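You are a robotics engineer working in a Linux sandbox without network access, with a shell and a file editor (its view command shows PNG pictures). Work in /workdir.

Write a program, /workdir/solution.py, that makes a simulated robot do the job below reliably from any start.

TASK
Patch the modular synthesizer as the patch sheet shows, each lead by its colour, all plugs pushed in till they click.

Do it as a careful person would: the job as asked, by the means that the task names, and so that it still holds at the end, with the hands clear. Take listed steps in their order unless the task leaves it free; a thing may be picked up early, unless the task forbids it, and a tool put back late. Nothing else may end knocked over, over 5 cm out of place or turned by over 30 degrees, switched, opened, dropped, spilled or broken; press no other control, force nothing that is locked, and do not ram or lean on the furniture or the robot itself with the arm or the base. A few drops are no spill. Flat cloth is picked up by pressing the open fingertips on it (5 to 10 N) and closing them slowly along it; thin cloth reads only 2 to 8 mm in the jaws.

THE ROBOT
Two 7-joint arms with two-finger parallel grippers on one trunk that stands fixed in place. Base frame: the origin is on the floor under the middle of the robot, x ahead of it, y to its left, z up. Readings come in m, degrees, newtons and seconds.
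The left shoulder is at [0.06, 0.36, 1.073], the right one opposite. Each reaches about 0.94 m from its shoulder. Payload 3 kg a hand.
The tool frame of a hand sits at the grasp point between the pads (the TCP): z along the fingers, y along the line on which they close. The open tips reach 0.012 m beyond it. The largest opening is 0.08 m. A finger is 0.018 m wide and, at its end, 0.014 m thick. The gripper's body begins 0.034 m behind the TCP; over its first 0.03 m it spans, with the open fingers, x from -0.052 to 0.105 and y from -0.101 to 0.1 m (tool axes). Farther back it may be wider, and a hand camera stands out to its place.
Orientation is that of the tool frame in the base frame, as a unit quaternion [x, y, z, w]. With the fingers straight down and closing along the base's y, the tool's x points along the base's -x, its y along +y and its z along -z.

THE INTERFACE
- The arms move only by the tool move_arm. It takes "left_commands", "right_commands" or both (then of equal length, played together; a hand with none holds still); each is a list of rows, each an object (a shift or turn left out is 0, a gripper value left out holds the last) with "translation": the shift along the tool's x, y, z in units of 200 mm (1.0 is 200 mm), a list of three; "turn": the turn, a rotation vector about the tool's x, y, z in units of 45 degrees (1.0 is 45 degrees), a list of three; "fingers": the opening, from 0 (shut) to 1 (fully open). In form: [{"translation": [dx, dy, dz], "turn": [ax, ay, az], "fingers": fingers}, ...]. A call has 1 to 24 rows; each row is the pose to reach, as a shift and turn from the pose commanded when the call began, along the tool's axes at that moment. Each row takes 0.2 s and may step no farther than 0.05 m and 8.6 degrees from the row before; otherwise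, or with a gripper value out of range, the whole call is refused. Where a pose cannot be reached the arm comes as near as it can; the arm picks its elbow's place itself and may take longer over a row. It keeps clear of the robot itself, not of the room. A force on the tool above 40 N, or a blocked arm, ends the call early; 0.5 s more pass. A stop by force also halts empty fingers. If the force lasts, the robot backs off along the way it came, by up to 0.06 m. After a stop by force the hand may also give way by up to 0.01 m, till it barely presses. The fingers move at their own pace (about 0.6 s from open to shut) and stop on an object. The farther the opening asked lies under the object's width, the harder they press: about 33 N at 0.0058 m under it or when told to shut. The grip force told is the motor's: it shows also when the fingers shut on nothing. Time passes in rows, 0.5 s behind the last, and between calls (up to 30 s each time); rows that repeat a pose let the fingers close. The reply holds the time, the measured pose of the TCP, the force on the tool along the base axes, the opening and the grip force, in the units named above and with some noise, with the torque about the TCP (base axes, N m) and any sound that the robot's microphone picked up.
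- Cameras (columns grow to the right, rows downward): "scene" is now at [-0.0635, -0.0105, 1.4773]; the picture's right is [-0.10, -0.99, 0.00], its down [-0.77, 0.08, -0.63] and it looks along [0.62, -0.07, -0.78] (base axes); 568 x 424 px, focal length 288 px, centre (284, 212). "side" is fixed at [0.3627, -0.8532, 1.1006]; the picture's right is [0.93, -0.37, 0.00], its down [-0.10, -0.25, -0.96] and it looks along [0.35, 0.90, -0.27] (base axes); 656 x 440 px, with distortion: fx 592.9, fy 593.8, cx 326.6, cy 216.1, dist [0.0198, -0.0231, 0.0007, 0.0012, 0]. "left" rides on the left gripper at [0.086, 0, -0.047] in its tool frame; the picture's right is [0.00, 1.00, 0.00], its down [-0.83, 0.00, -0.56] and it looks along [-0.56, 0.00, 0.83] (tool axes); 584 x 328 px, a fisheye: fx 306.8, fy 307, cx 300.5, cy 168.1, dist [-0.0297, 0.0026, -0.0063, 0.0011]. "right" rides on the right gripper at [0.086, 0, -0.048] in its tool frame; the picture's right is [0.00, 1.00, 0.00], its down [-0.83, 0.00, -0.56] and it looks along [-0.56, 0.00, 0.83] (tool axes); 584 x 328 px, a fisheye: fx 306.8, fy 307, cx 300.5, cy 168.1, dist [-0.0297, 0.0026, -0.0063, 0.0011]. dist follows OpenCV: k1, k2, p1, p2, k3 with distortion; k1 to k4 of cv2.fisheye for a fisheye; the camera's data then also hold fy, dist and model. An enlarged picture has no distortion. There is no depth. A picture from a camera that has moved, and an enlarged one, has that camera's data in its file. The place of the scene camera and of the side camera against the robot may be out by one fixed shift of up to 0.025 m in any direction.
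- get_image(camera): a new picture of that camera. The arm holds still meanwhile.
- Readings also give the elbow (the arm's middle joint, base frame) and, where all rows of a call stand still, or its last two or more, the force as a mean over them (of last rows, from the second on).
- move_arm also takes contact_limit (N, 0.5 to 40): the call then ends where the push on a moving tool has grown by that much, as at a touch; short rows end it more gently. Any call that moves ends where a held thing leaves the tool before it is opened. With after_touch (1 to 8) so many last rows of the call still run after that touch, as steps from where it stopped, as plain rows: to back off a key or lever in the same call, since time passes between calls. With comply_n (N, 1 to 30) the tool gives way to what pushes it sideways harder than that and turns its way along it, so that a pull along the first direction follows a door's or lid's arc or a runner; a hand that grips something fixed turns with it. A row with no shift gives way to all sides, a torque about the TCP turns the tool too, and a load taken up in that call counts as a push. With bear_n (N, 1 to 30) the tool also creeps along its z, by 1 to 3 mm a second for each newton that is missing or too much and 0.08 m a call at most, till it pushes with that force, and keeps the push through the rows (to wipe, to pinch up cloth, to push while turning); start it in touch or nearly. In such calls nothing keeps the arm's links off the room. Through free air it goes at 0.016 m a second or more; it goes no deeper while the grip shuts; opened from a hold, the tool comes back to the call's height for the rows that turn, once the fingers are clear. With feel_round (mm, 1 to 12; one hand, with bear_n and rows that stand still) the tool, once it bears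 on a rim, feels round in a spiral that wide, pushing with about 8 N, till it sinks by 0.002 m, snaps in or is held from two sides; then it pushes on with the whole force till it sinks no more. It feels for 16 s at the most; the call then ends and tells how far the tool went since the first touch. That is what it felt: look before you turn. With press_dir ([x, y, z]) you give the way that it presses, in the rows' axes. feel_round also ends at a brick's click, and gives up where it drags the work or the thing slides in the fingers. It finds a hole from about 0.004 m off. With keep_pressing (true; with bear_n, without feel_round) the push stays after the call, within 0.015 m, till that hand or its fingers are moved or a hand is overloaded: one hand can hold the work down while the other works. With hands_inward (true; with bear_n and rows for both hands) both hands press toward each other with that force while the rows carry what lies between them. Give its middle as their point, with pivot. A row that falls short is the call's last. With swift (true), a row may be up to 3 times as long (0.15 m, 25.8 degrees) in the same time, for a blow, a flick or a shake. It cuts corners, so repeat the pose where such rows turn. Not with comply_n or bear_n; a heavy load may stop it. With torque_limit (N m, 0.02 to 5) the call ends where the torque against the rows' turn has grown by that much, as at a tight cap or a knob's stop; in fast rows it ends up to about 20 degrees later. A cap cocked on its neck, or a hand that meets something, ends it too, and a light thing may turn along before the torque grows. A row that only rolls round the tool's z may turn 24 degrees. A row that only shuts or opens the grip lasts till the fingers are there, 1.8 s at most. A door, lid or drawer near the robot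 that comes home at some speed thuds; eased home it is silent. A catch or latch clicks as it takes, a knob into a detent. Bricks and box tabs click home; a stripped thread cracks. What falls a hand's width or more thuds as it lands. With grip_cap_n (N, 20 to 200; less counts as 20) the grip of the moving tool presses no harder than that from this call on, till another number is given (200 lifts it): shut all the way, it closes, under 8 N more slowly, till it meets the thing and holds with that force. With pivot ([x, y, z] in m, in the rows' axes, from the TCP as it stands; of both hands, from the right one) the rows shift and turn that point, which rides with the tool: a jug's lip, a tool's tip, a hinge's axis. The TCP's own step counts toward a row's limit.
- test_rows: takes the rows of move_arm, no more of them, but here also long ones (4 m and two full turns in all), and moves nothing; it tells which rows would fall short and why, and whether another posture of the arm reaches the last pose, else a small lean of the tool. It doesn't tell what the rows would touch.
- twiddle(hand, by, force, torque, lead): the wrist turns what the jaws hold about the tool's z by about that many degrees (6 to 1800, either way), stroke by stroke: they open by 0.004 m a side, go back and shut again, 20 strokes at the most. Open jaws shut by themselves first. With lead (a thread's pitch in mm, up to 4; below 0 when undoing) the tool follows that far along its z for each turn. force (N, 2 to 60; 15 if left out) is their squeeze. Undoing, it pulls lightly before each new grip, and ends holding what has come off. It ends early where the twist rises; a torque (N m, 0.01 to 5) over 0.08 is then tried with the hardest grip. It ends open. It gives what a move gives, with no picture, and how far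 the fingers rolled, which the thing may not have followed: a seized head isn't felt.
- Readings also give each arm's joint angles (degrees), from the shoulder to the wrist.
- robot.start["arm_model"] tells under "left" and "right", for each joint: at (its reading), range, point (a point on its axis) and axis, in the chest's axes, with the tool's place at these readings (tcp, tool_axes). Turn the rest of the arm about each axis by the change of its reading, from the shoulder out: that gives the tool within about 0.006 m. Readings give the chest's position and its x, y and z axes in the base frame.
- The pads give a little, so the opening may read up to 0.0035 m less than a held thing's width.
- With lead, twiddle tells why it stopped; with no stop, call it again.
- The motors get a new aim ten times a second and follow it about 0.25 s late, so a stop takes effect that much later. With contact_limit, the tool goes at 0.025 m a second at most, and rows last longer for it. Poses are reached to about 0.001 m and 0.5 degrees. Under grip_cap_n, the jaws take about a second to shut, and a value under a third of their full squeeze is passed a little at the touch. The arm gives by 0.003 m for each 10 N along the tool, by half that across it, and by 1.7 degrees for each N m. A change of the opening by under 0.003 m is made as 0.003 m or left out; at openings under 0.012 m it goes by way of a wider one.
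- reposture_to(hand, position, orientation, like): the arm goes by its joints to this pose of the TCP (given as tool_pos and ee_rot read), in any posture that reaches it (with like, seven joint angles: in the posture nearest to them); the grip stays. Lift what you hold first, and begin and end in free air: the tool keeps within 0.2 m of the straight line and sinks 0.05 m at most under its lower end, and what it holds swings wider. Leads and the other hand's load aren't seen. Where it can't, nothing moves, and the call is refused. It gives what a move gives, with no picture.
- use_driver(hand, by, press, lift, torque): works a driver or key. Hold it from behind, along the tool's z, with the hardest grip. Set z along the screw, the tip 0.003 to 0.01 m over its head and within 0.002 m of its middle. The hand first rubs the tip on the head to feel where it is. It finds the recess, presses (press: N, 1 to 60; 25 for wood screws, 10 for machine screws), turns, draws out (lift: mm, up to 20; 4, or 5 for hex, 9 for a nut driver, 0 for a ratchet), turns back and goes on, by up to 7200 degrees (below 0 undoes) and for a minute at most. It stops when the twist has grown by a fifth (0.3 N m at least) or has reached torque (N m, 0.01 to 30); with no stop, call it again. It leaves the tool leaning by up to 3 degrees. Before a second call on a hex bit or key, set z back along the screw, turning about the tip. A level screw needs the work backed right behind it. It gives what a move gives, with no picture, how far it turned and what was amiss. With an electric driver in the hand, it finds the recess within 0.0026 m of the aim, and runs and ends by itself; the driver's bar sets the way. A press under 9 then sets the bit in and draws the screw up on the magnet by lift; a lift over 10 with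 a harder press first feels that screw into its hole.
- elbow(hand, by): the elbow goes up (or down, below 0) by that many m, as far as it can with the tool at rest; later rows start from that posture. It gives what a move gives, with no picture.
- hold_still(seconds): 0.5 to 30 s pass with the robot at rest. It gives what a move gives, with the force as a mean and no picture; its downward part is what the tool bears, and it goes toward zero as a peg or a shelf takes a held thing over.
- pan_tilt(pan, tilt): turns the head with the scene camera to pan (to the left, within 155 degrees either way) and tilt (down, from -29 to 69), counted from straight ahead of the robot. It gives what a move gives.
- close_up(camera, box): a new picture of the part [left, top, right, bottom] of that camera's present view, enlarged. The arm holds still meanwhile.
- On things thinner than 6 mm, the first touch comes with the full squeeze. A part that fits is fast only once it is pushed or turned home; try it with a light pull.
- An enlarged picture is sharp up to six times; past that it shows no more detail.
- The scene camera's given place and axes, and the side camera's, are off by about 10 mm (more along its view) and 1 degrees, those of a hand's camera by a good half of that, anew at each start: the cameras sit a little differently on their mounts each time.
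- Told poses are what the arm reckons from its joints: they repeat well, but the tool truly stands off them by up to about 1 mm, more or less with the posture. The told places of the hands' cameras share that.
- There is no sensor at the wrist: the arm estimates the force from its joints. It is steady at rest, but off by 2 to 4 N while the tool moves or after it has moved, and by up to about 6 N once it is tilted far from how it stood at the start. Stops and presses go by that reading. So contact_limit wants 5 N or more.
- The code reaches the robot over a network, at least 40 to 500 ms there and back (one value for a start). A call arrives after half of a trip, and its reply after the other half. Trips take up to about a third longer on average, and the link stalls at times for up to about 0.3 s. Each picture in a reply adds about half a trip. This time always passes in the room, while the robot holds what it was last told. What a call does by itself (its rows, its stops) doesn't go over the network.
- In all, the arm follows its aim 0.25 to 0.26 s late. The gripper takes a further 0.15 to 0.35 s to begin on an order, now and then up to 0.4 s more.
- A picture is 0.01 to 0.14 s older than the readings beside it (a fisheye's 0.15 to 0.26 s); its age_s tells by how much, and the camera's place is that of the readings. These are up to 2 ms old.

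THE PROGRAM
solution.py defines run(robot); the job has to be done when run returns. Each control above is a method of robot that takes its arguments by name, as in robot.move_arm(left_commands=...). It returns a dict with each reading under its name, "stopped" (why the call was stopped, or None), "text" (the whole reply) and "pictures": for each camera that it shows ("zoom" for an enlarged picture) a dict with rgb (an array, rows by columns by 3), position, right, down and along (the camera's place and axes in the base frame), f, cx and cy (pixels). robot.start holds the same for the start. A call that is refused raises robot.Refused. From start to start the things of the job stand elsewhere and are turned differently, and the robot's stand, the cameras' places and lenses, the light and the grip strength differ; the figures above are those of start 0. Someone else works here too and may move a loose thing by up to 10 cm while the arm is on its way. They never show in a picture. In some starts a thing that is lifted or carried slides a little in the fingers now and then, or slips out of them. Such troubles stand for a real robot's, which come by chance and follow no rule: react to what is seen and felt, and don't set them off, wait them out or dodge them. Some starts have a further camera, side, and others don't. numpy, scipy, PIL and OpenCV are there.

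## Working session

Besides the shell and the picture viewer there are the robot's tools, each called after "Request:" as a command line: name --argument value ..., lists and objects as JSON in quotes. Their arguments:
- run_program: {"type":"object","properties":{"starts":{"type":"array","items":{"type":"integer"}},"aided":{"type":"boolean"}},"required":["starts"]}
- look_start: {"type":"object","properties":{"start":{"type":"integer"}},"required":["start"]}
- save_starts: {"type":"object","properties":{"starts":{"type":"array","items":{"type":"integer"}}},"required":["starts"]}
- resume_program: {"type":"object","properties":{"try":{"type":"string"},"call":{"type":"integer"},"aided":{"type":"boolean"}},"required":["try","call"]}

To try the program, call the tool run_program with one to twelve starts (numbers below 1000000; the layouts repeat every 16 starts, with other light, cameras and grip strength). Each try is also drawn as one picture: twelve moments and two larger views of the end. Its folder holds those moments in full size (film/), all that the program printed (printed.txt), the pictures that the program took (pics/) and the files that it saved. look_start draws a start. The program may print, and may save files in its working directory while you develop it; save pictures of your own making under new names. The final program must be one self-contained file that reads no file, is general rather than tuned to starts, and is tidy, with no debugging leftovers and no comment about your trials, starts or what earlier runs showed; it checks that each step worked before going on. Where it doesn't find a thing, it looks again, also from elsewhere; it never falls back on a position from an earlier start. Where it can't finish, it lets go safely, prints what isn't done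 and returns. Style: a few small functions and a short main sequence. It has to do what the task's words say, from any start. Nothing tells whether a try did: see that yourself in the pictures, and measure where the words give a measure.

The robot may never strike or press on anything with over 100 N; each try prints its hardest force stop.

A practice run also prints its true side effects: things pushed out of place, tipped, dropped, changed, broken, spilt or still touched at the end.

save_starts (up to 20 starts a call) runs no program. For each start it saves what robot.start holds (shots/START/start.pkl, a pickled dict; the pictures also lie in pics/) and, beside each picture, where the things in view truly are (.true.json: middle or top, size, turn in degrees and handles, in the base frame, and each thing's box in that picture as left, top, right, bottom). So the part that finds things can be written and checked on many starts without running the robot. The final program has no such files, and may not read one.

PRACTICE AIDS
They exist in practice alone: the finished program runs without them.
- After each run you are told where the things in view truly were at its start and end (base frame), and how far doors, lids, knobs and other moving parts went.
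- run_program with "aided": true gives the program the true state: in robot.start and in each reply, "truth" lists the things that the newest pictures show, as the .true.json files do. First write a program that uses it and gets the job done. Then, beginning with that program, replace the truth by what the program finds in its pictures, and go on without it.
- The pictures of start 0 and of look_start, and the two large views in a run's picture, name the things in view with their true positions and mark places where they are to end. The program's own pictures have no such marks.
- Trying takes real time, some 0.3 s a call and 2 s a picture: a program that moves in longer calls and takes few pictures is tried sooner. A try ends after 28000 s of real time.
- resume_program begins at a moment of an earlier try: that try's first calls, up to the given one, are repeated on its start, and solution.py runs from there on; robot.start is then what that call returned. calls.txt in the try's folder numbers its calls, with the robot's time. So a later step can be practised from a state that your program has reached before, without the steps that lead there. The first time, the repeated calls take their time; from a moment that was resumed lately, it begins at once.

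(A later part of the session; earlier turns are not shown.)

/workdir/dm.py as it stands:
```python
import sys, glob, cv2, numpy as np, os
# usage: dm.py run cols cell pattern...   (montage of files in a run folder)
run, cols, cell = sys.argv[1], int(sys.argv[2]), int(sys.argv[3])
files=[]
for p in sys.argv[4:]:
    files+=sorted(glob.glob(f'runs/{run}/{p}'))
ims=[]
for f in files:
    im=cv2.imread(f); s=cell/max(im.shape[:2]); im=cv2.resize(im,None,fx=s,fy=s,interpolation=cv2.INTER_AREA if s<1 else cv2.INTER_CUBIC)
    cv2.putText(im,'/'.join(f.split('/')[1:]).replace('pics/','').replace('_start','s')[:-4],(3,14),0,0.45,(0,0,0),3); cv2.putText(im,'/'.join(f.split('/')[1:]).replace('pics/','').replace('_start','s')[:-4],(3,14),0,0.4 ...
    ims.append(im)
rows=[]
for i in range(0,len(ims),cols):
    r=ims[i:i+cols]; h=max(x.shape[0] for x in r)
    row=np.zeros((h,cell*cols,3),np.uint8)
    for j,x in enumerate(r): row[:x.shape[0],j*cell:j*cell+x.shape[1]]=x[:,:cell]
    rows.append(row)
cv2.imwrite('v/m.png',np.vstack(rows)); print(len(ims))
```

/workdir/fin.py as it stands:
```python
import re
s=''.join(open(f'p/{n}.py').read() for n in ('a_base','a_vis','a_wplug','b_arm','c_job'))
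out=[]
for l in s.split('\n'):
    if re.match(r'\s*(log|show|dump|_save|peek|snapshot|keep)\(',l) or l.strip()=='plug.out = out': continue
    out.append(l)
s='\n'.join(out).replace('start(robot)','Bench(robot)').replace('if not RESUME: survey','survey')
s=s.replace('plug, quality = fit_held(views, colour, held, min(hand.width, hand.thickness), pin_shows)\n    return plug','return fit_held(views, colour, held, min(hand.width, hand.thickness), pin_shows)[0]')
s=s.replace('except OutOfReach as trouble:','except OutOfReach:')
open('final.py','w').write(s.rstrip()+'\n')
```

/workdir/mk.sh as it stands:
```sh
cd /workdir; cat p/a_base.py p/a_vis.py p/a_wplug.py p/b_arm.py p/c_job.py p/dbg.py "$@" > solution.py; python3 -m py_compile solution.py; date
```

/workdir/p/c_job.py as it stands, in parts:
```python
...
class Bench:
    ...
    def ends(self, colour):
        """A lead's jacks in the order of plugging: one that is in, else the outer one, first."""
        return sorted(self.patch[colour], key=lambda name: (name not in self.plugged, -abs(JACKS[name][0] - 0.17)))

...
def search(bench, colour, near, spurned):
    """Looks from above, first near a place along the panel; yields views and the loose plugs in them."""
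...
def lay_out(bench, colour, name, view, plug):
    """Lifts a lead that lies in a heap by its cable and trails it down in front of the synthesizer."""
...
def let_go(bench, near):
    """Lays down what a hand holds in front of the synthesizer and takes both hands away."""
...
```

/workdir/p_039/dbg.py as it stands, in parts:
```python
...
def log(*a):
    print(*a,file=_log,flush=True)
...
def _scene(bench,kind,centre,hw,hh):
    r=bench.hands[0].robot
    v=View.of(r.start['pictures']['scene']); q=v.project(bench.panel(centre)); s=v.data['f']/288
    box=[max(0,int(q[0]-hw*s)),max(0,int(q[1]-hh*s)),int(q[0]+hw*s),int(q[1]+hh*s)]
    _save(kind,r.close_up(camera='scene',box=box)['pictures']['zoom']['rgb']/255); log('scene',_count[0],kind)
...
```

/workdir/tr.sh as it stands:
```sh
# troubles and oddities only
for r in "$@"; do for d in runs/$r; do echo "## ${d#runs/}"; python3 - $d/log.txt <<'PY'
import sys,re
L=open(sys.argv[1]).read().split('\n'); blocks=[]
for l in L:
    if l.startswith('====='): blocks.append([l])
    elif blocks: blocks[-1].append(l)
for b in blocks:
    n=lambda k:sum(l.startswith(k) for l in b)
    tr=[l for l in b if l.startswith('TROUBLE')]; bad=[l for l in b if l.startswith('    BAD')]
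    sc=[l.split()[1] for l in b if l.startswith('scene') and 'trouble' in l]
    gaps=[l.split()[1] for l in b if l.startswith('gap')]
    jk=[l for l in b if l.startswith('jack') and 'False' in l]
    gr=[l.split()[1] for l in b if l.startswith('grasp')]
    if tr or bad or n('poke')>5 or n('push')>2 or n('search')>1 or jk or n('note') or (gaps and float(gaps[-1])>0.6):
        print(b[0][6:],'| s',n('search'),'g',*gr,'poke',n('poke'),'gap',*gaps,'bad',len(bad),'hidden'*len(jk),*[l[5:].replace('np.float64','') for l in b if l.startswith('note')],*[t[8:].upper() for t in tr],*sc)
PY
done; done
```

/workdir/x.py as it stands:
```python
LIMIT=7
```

```bash
cd /workdir; P=""; for n in 1035 1049 1063 1103 1130 1141 1160 1183 1201 1205 1221 1242; do P="$P pics/${n}_zoom.png"; done; python3 dm.py 039_start134 6 250 $P; sh tr.sh '040_*' | cut -c1-400
```

```text
12
## 040_start134
green ENV GATE 0 2193.7 | s 5 g 8.0 5.4 7.9 5.2 4.8 poke 0 gap bad 3  the plug does not lie where it was seen the plug does not lie where it was seen the way to the plug is blocked the plug does not lie where it was seen cable tracked 0.0008 [5, 2] 0.41 NO LOOSE GREEN PLUG CAN BE TAKEN 8
green ENV GATE 1 2381.6 | s 1 g 4.9 5.4 poke 8 gap 1.7 2.0 2.4 2.1 2.3 2.0 2.7 2.9 2.6 6.1 2.8 2.5 bad 0  sweep (0, 1) 37.5 sweep ((1.0), 0) -30.0 sweep (0, -1) 30.0 across 37 {'purple': 0.24} tracked 0.001 [5, 2] 0.3 ('PURPLE', 'ENV GATE') 38
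green KEYS GATE 0 2806.2 | s 1 g 23.0 22.2 poke 0 gap bad 1  tracked 0.0011 [5, 2] 0.47 THE PLUG DID NOT GET THERE 52
green KEYS GATE 0 2901.2 | s 1 g 16.0 11.7 poke 0 gap bad 0  tracked 0.0007 [5, 2] 0.36 THE PLUG HAS TO BE TAKEN ANEW 58
green KEYS GATE 0 2973.5 | s 1 g 16.7 11.4 poke 0 gap bad 0  tracked 0.0005 [5, 2] 0.52 THE PLUG HAS TO BE TAKEN ANEW 64
green KEYS GATE 0 3042.2 | s 1 g 20.0 11.0 poke 0 gap bad 0  slide 0.045 tracked 0.0007 [5, 2] 0.79 THE PLUG HAS TO BE TAKEN ANEW 70
```

View /workdir/v/m.png

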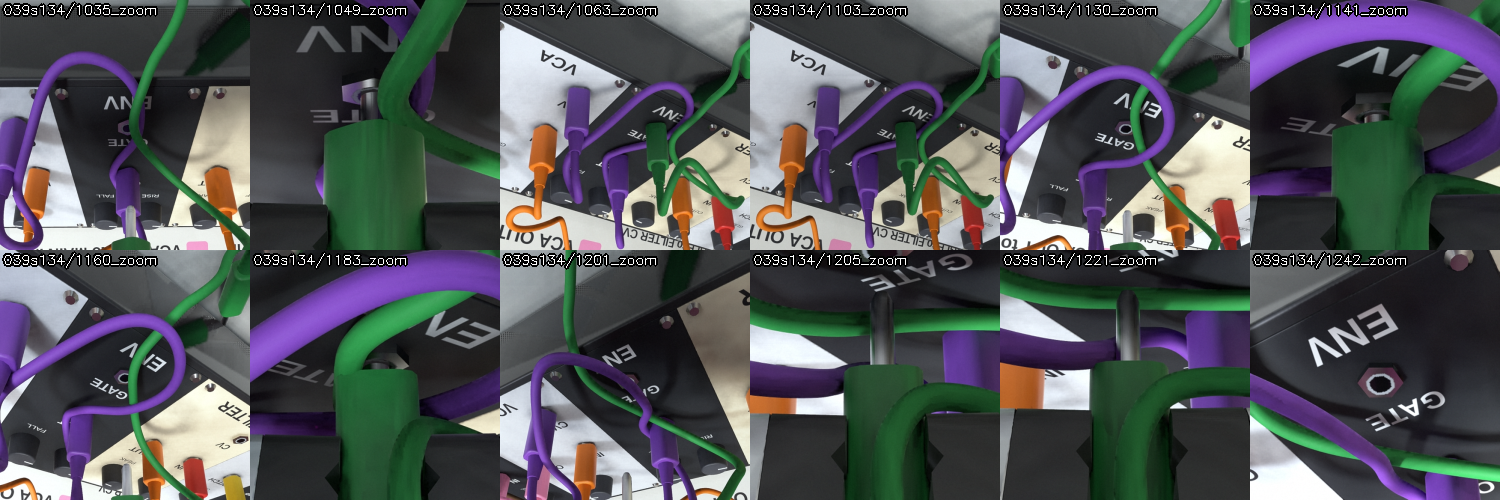

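```bash
cd /workdir && python3 dm.py 040_start134 4 390 'd*cable*' 'd*trouble*' 'd*way*' 'd*snap*' 'd05[67]_pick*' 'd06[23]_pick*'; grep -E "BAD" runs/040_start134/log.txt | sed "s/ q \[.*el \[[^]]*\]//; s/the force on the tool changed.*got//" | cut -c1-260
```

```text
13
    BAD right t=2254.8 at [0.5872, 0.0201, 0.8922] F [0.2, 1.9, 0.3] w 0.02 ['right hand out of reach, approached as far as the arm can: row 18 (row 18: joint 7 at its end (1 is at the shoulder); short by 0.019 m and 5.0 degrees)', 'stops so far: 1, the hardes
    BAD right t=2255.6 at [0.5867, 0.02, 0.9042] F [-0.3, 2.5, 1.0] w 0.02 ['right hand out of reach, approached as far as the arm can: row 1 (row 1: joint 7 at its end (1 is at the shoulder); short by 0.024 m and 0.0 degrees)', 'stops so far: 1, the hardest a
    BAD right t=2324.6 at [0.6133, 0.0471, 0.7598] F [0.7, 1.0, 3.1] w 0.024 ['stops so far: 1, the hardest at 40 N', "stopped in row 4 (right hand): "] [-78.0, -2.0, -9.0]
    BAD right t=2838.7 at [0.6459, -0.1239, 0.8912] F [-0.8, 2.8, -0.7] w 0.0097 ['right hand out of reach, approached as far as the arm can: row 22 (row 22: the arm is stretched; short by 0.001 m and 4.0 degrees)', 'stops so far: 1, the hardest at 40 N'] [37.
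```

View /workdir/v/m.png

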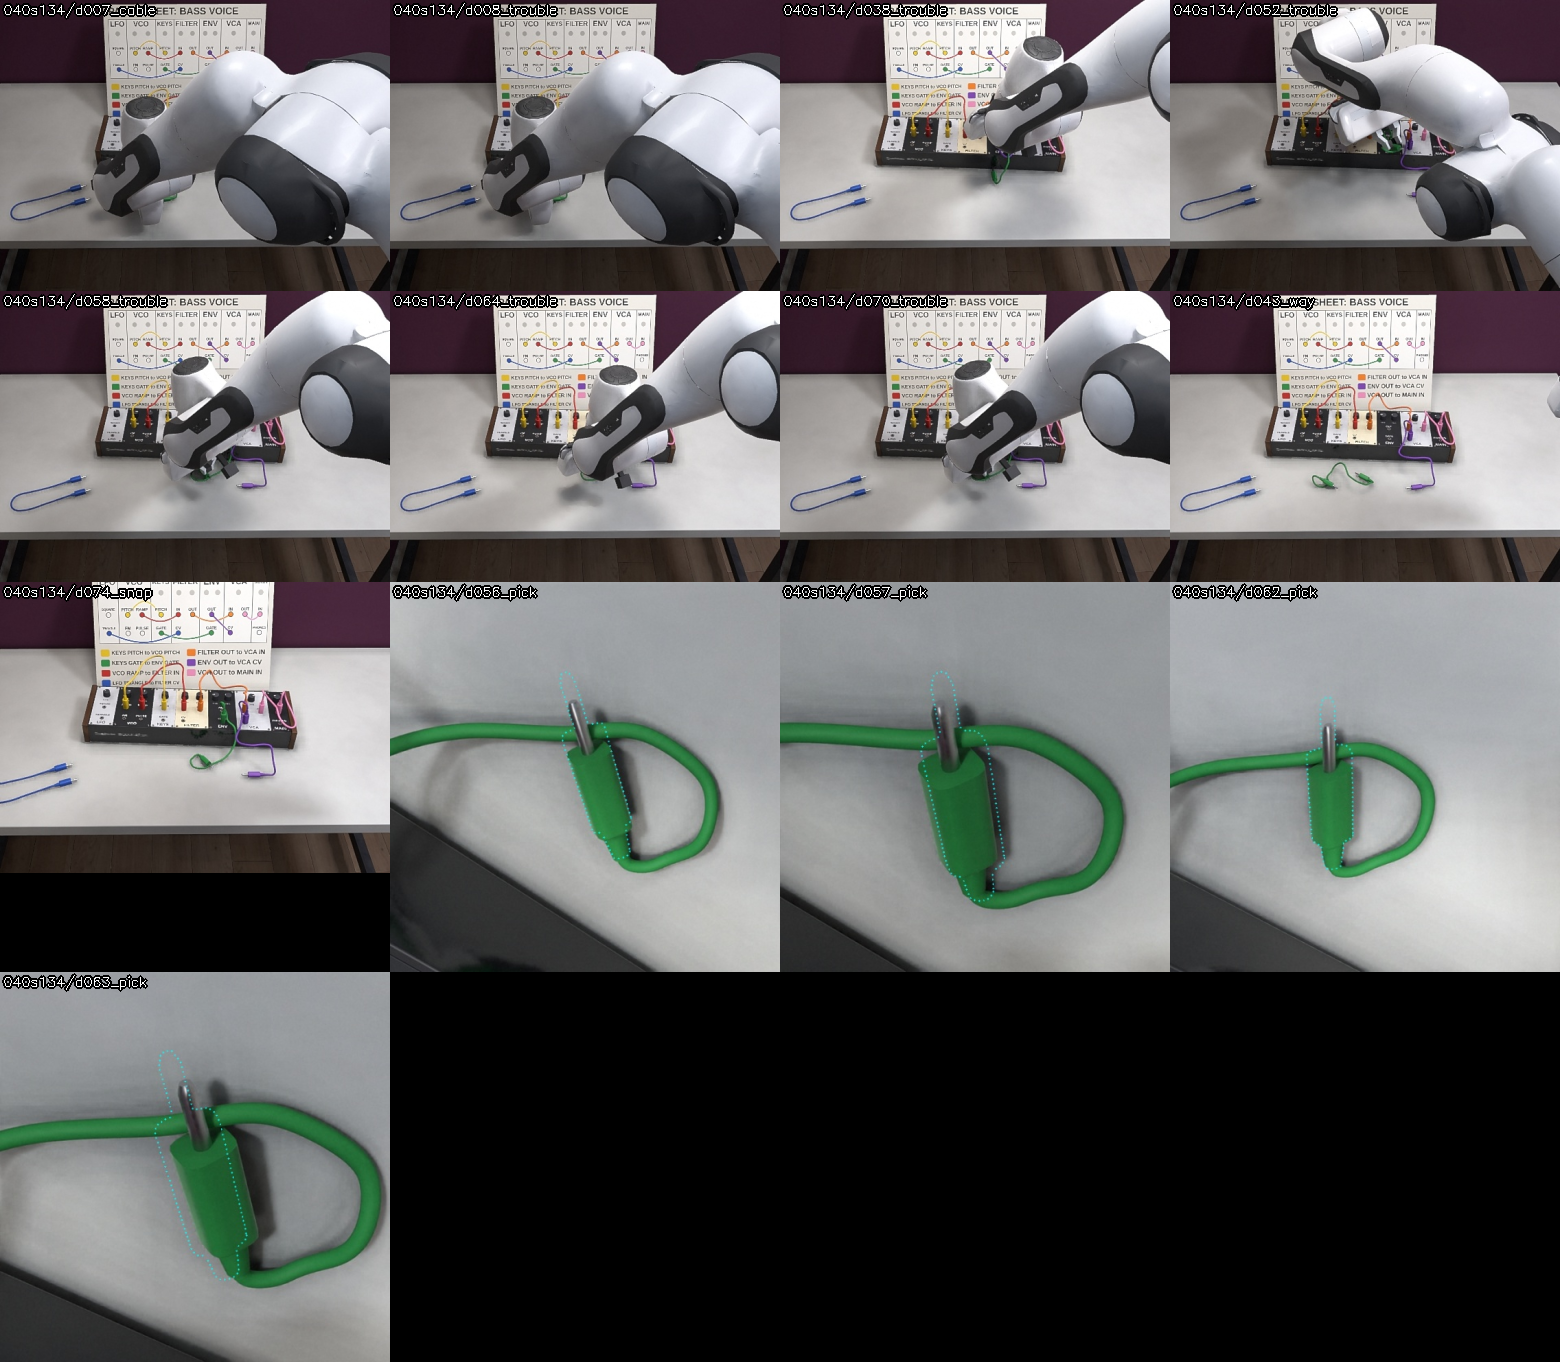

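```bash
cd /workdir && grep -B5 -A4 "^note cable" runs/040_start134/log.txt | sed "s/ q \[.*el \[[^]]*\]//; s/the force on the tool changed.*got//; s/\['stops so far[^]]*N'\]//" | cut -c1-160; cat > lo.py <<'E'

def patch_all(bench, faults):
    for colour in ('blue','green','green','yellow','orange','pink'):
        log('=====',colour,0,0,0)
        try:
            view,plugs=next(search(bench,colour,0.19,[]))
            lay_out(bench,colour,bench.ends(colour)[0],view,plugs[0])
        except faults as t:
            log('TROUBLE',t)
        let_go(bench,bench.ahead)
        _scene(bench,'laid',[0.19,-0.1,0.0],150,70)
E
sh mk.sh x.py lo.py
```

```text
    ok  right t=2320.2 at [0.6127, 0.046, 0.8865] F [-0.4, 2.1, 0.7] w 0.024  [-78.0, -2.0, -9.0]
    ok  right t=2322.8 at [0.6126, 0.0484, 0.7704] F [-0.1, 1.0, 0.4] w 0.024  [-78.0, -2.0, -9.0]
    BAD right t=2324.6 at [0.6133, 0.0471, 0.7598] F [0.7, 1.0, 3.1] w 0.024 ['stops so far: 1, the hardest at 40 N', "stopped in row 4 (right hand): "] [-78.0,
    ok  right t=2325.5 at [0.612, 0.0471, 0.7608] F [0.9, 0.9, 1.5] w 0.024  [-78.0, -2.0, -9.0]
short by 0.00434656452198634
note cable
scene 7 cable
    ok  right t=2327.2 at [0.6125, 0.0471, 0.7607] F [-0.5, 0.7, 0.8] w 0.0  grip
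TROUBLE no loose green plug can be taken
scene 8 trouble
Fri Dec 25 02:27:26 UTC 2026
```

Request:
run_program --starts '[134]'

```text
start 134: the program ran to its end; ended at 508 s after 119 calls; force stops 0; side effects: none; picture: runs/041_start134/film.png
truly, at the start (base frame, m): yellow patch lead middle [0.686, 0.357, 0.743]; yellow plug middle [0.734, 0.274, 0.745], turned -23.0 degrees; yellow plug middle [0.692, 0.261, 0.745], turned -123.0 degrees; green patch lead middle [0.738, -0.486, 0.756]; green plug middle [0.686, -0.406, 0.746], turned 27.0 degrees; green plug middle [0.735, -0.394, 0.747], turned 5.0 degrees; red patch lead middle [0.901, 0.316, 0.743]; red plug middle [0.885, 0.222, 0.745], turned -163.0 degrees; red plug middle [0.844, 0.239, 0.745], turned -163.0 degrees; blue patch lead middle [0.597, 0.282, 0.743]; blue plug middle [0.651, 0.202, 0.745], turned -119.0 degrees; blue plug middle [0.609, 0.187, 0.745], turned -19.0 degrees; orange patch lead middle [0.621, -0.338, 0.743]; orange plug middle [0.591, -0.247, 0.745], turned 50.0 degrees; orange plug middle [0.635, -0.243, 0.745], turned 45.0 degrees; purple patch lead middle [0.59, -0.177, 0.743]
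truly, at the end (base frame, m): yellow patch lead middle [0.651, 0.037, 0.747]; yellow plug middle [0.556, 0.032, 0.745], turned -44.0 degrees; yellow plug middle [0.648, 0.058, 0.747], turned 163.0 degrees; green patch lead middle [0.675, -0.003, 0.745]; green plug middle [0.624, -0.089, 0.746], turned 161.0 degrees; green plug middle [0.678, -0.095, 0.745], turned 9.0 degrees; red patch lead middle [0.901, 0.316, 0.743]; red plug middle [0.885, 0.222, 0.745], turned -163.0 degrees; red plug middle [0.844, 0.239, 0.745], turned -163.0 degrees; blue patch lead middle [0.702, 0.072, 0.743]; blue plug middle [0.607, 0.079, 0.745], turned 105.0 degrees; blue plug middle [0.614, 0.091, 0.745], turned -125.0 degrees; orange patch lead middle [0.674, -0.009, 0.768]; orange plug middle [0.587, -0.03, 0.746], turned 36.0 degrees; orange plug middle [0.647, -0.057, 0.747], turned 5.0 degrees; purple patch lead middle [0.59, -0.177, 0.743]
Not done: blue to LFO TRIANGLE, blue to FILTER CV, yellow to VCO PITCH, yellow to KEYS PITCH, red to VCO RAMP, red to FILTER IN, green to KEYS GATE, green to ENV GATE, orange to FILTER OUT, orange to VCA IN, purple to ENV OUT, purple to VCA CV, pink to VCA OUT, pink to MAIN IN
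```

```bash
cd /workdir && python3 dm.py 041_start134 2 640 'd*laid*'; grep -E "BAD|TROUBLE|=====|grip$" runs/041_start134/log.txt | sed "s/ q \[.*el \[[^]]*\]//; s/the force on the tool changed.*got//" | cut -c1-140
```

```text
6
===== blue 0 0 0
    ok  left t=62.5 at [0.6473, 0.2147, 0.7598] F [0.3, 0.5, 1.3] w 0.0092  grip
    ok  left t=91.7 at [0.6125, 0.0805, 0.7647] F [-0.2, -0.9, 4.2] w 0.0213  grip
===== green 0 0 0
    ok  right t=134.5 at [0.6871, -0.4099, 0.7588] F [-0.2, -1.0, -1.3] w 0.0097  grip
    BAD right t=170.8 at [0.6049, -0.0751, 0.7689] F [-0.2, 0.0, 1.3] w 0.0097 ["stopped in row 20 (right hand): "] [-3.0, -15.0, -0.0]
    ok  right t=172.1 at [0.6036, -0.0748, 0.7678] F [-0.3, 0.1, 0.5] w 0.0208  grip
===== green 0 0 0
    ok  right t=214.6 at [0.6023, -0.0699, 0.7605] F [1.5, 0.1, 5.9] w 0.011  grip
    ok  right t=237.7 at [0.6032, -0.0789, 0.7637] F [0.9, 0.2, 0.1] w 0.021  grip
===== yellow 0 0 0
    ok  left t=284.0 at [0.7101, 0.3517, 0.7541] F [1.1, 1.1, 0.5] w 0.003  grip
    ok  left t=319.3 at [0.6139, 0.0804, 0.7656] F [0.8, -0.7, 1.0] w 0.0205  grip
===== orange 0 0 0
    ok  right t=363.6 at [0.5949, -0.3181, 0.7552] F [-0.2, 0.1, 1.2] w 0.002  grip
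    ok  right t=396.9 at [0.6035, -0.0796, 0.7644] F [-0.5, 1.2, -1.0] w 0.0208  grip
===== pink 0 0 0
    ok  right t=440.1 at [0.8177, -0.4077, 0.7553] F [-1.4, -0.6, 0.9] w 0.0027  grip
    ok  right t=478.6 at [0.6035, -0.0793, 0.7644] F [-1.4, 0.8, -0.8] w 0.0205  grip
    ok  left t=505.8 at [0.4593, 0.4199, 1.0591] F [-0.1, 0.1, 0.7] w 0.0798  grip
    ok  right t=507.6 at [0.46, -0.42, 1.0597] F [-2.1, 0.0, 0.8] w 0.08  grip
```

View /workdir/v/m.png

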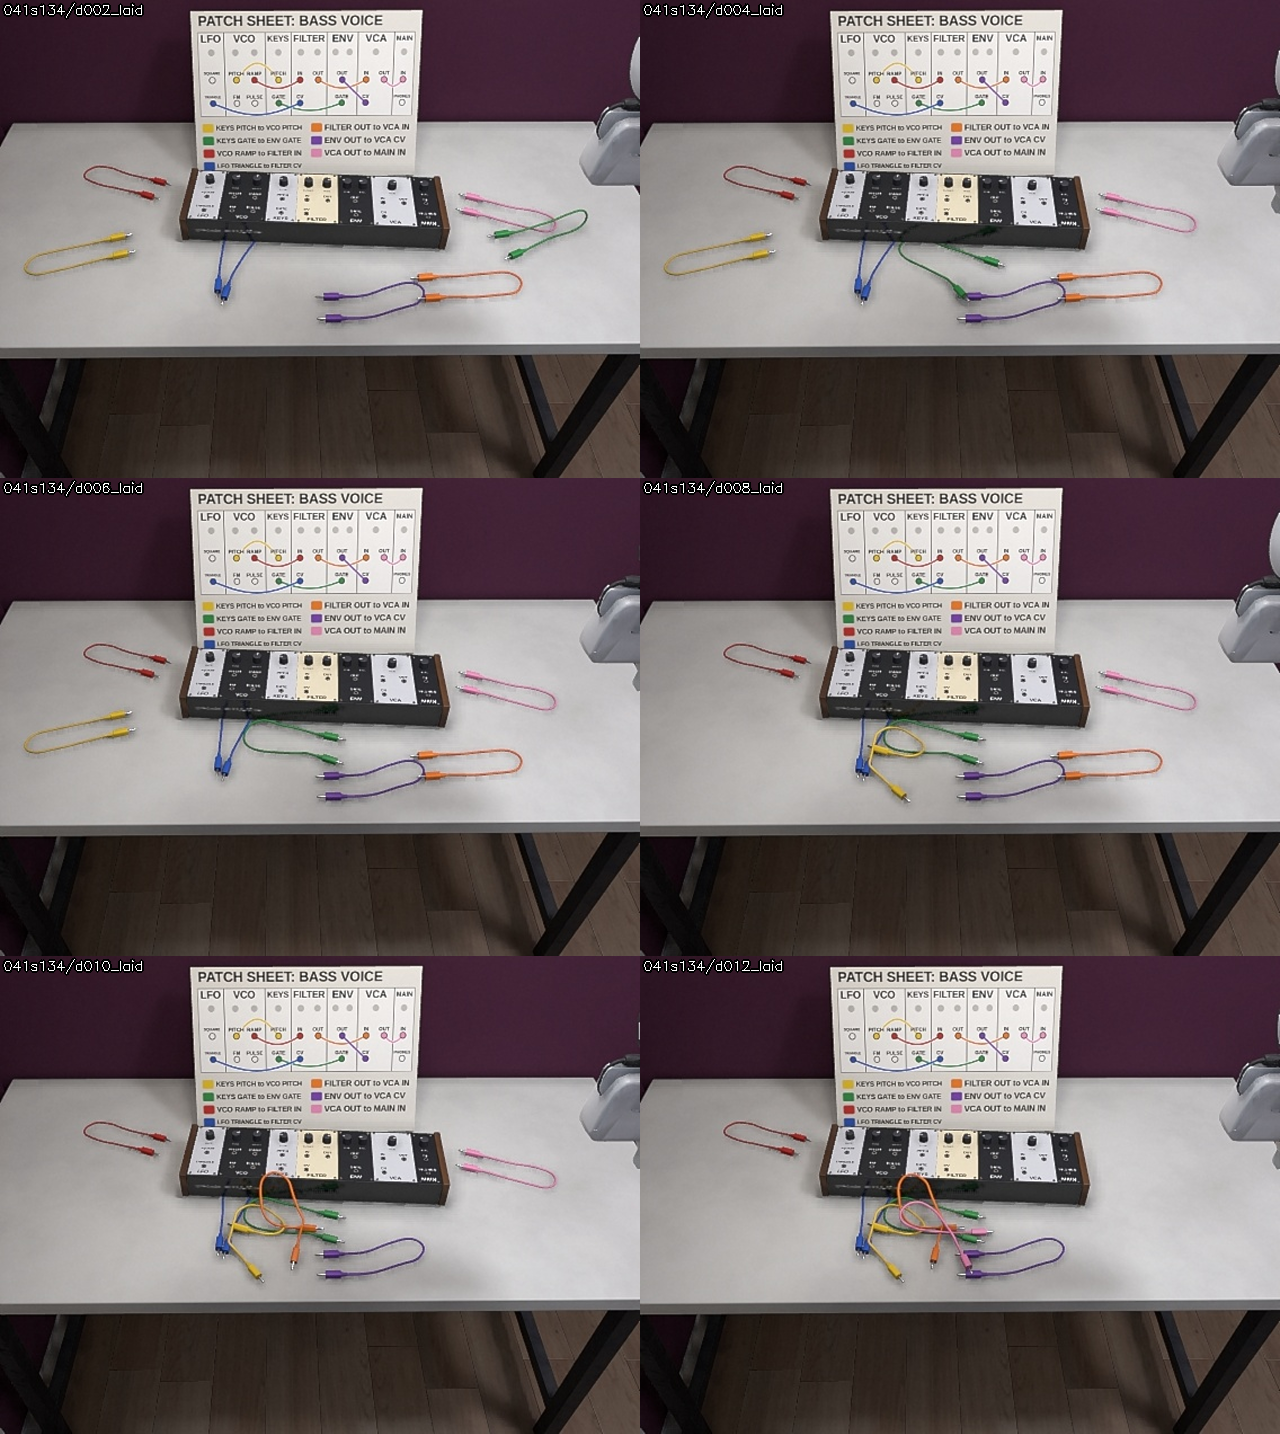

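```bash
cd /workdir && cp -r p p_042 && sh mk.sh x.py && python3 fin.py && cp final.py solution.py && python3 -m py_compile solution.py && wc -l solution.py && awk 'length>120' solution.py; grep -nE "log\(|_save|peek|RESUME|dump\(|show\(|snapshot|keep\(|open\(|pickle" solution.py; grep -n -A34 "^def review" solution.py
```

```text
1324 solution.py
1175:def review(bench, colours):
1176-    """Looks at these leads' jacks from several sides and notes which are empty and how high the plugs stand."""
1177-    wanted = {name: colour for colour in colours for name in bench.patch[colour]}
1178-    heights = {}
1179-    for yaw, name in product((0, 35, -35, 18, -18), sorted(wanted, key=lambda name: JACKS[name][0])):
1180-        if name in heights and not SEATED / 2 < median_low(heights[name]) < np.inf:
1181-            continue
1182-        hand, point = bench.nearer(JACKS[name][0]), bench.panel(JACKS[name] + [0.02, 0, 0.008])
1183-        bench.other(hand).park()
1184-        if hand.position[2] < bench.level + 0.15 or np.linalg.norm(hand.position - point) > 0.25:
1185-            hand.move(point + bench.panel.axes @ [0, -0.1, 0.18], bench.facing(0, 20), opening=0)
1186-        if hand.aim(point, bench.facing(yaw, 20), 0.23):
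1187-            view = hand.zoom(point, 80)
1188-            found = {other: standing_height(view, bench.panel(JACKS[other]), wanted[other])
1189-                     for other in wanted if view.sees(bench.panel(JACKS[other]), 40)}
1190-            found.update(dict.fromkeys(spot_jacks(view, bench.panel, 0.002, wanted), np.inf))
1191-            for other in found:
1192-                if found[other] is not None:
1193-                    heights.setdefault(other, []).append(found[other])
1194-    for name, seen in heights.items():
1195-        if name in bench.plugged and max(seen) < np.inf:
1196-            seen.append(bench.plugged[name])  # one odd look does not outweigh a click
1197-        bench.plugged[name] = median_low(seen)
1198-    bench.plugged = {name: height for name, height in bench.plugged.items() if height < np.inf}
1199-
1200-
1201-def unplug(bench, colour, name):
1202-    """Pulls out the plug that stands in a jack; gives the hand and the plug's pose in it."""
1203-    hand = bench.nearer(JACKS[name][0])
1204-    position, angles = upright(bench, PLUGGING_GRIP, JACKS[name] + [0, 0, bench.plugged[name] - PIN])
1205-    bench.other(hand).park()
1206-    hand.move(position + bench.panel.axes @ [0, -0.04, 0.13], angles, opening=0.021)
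1207-    if not hand.follow([(position - 0.04 * frame(angles)[:, 2], None), (position, None)], step=0.02, contact_limit=9):
1208-        raise Trouble('the fingers landed on something')
1209-    hand.grip(0)
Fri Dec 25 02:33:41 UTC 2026
```

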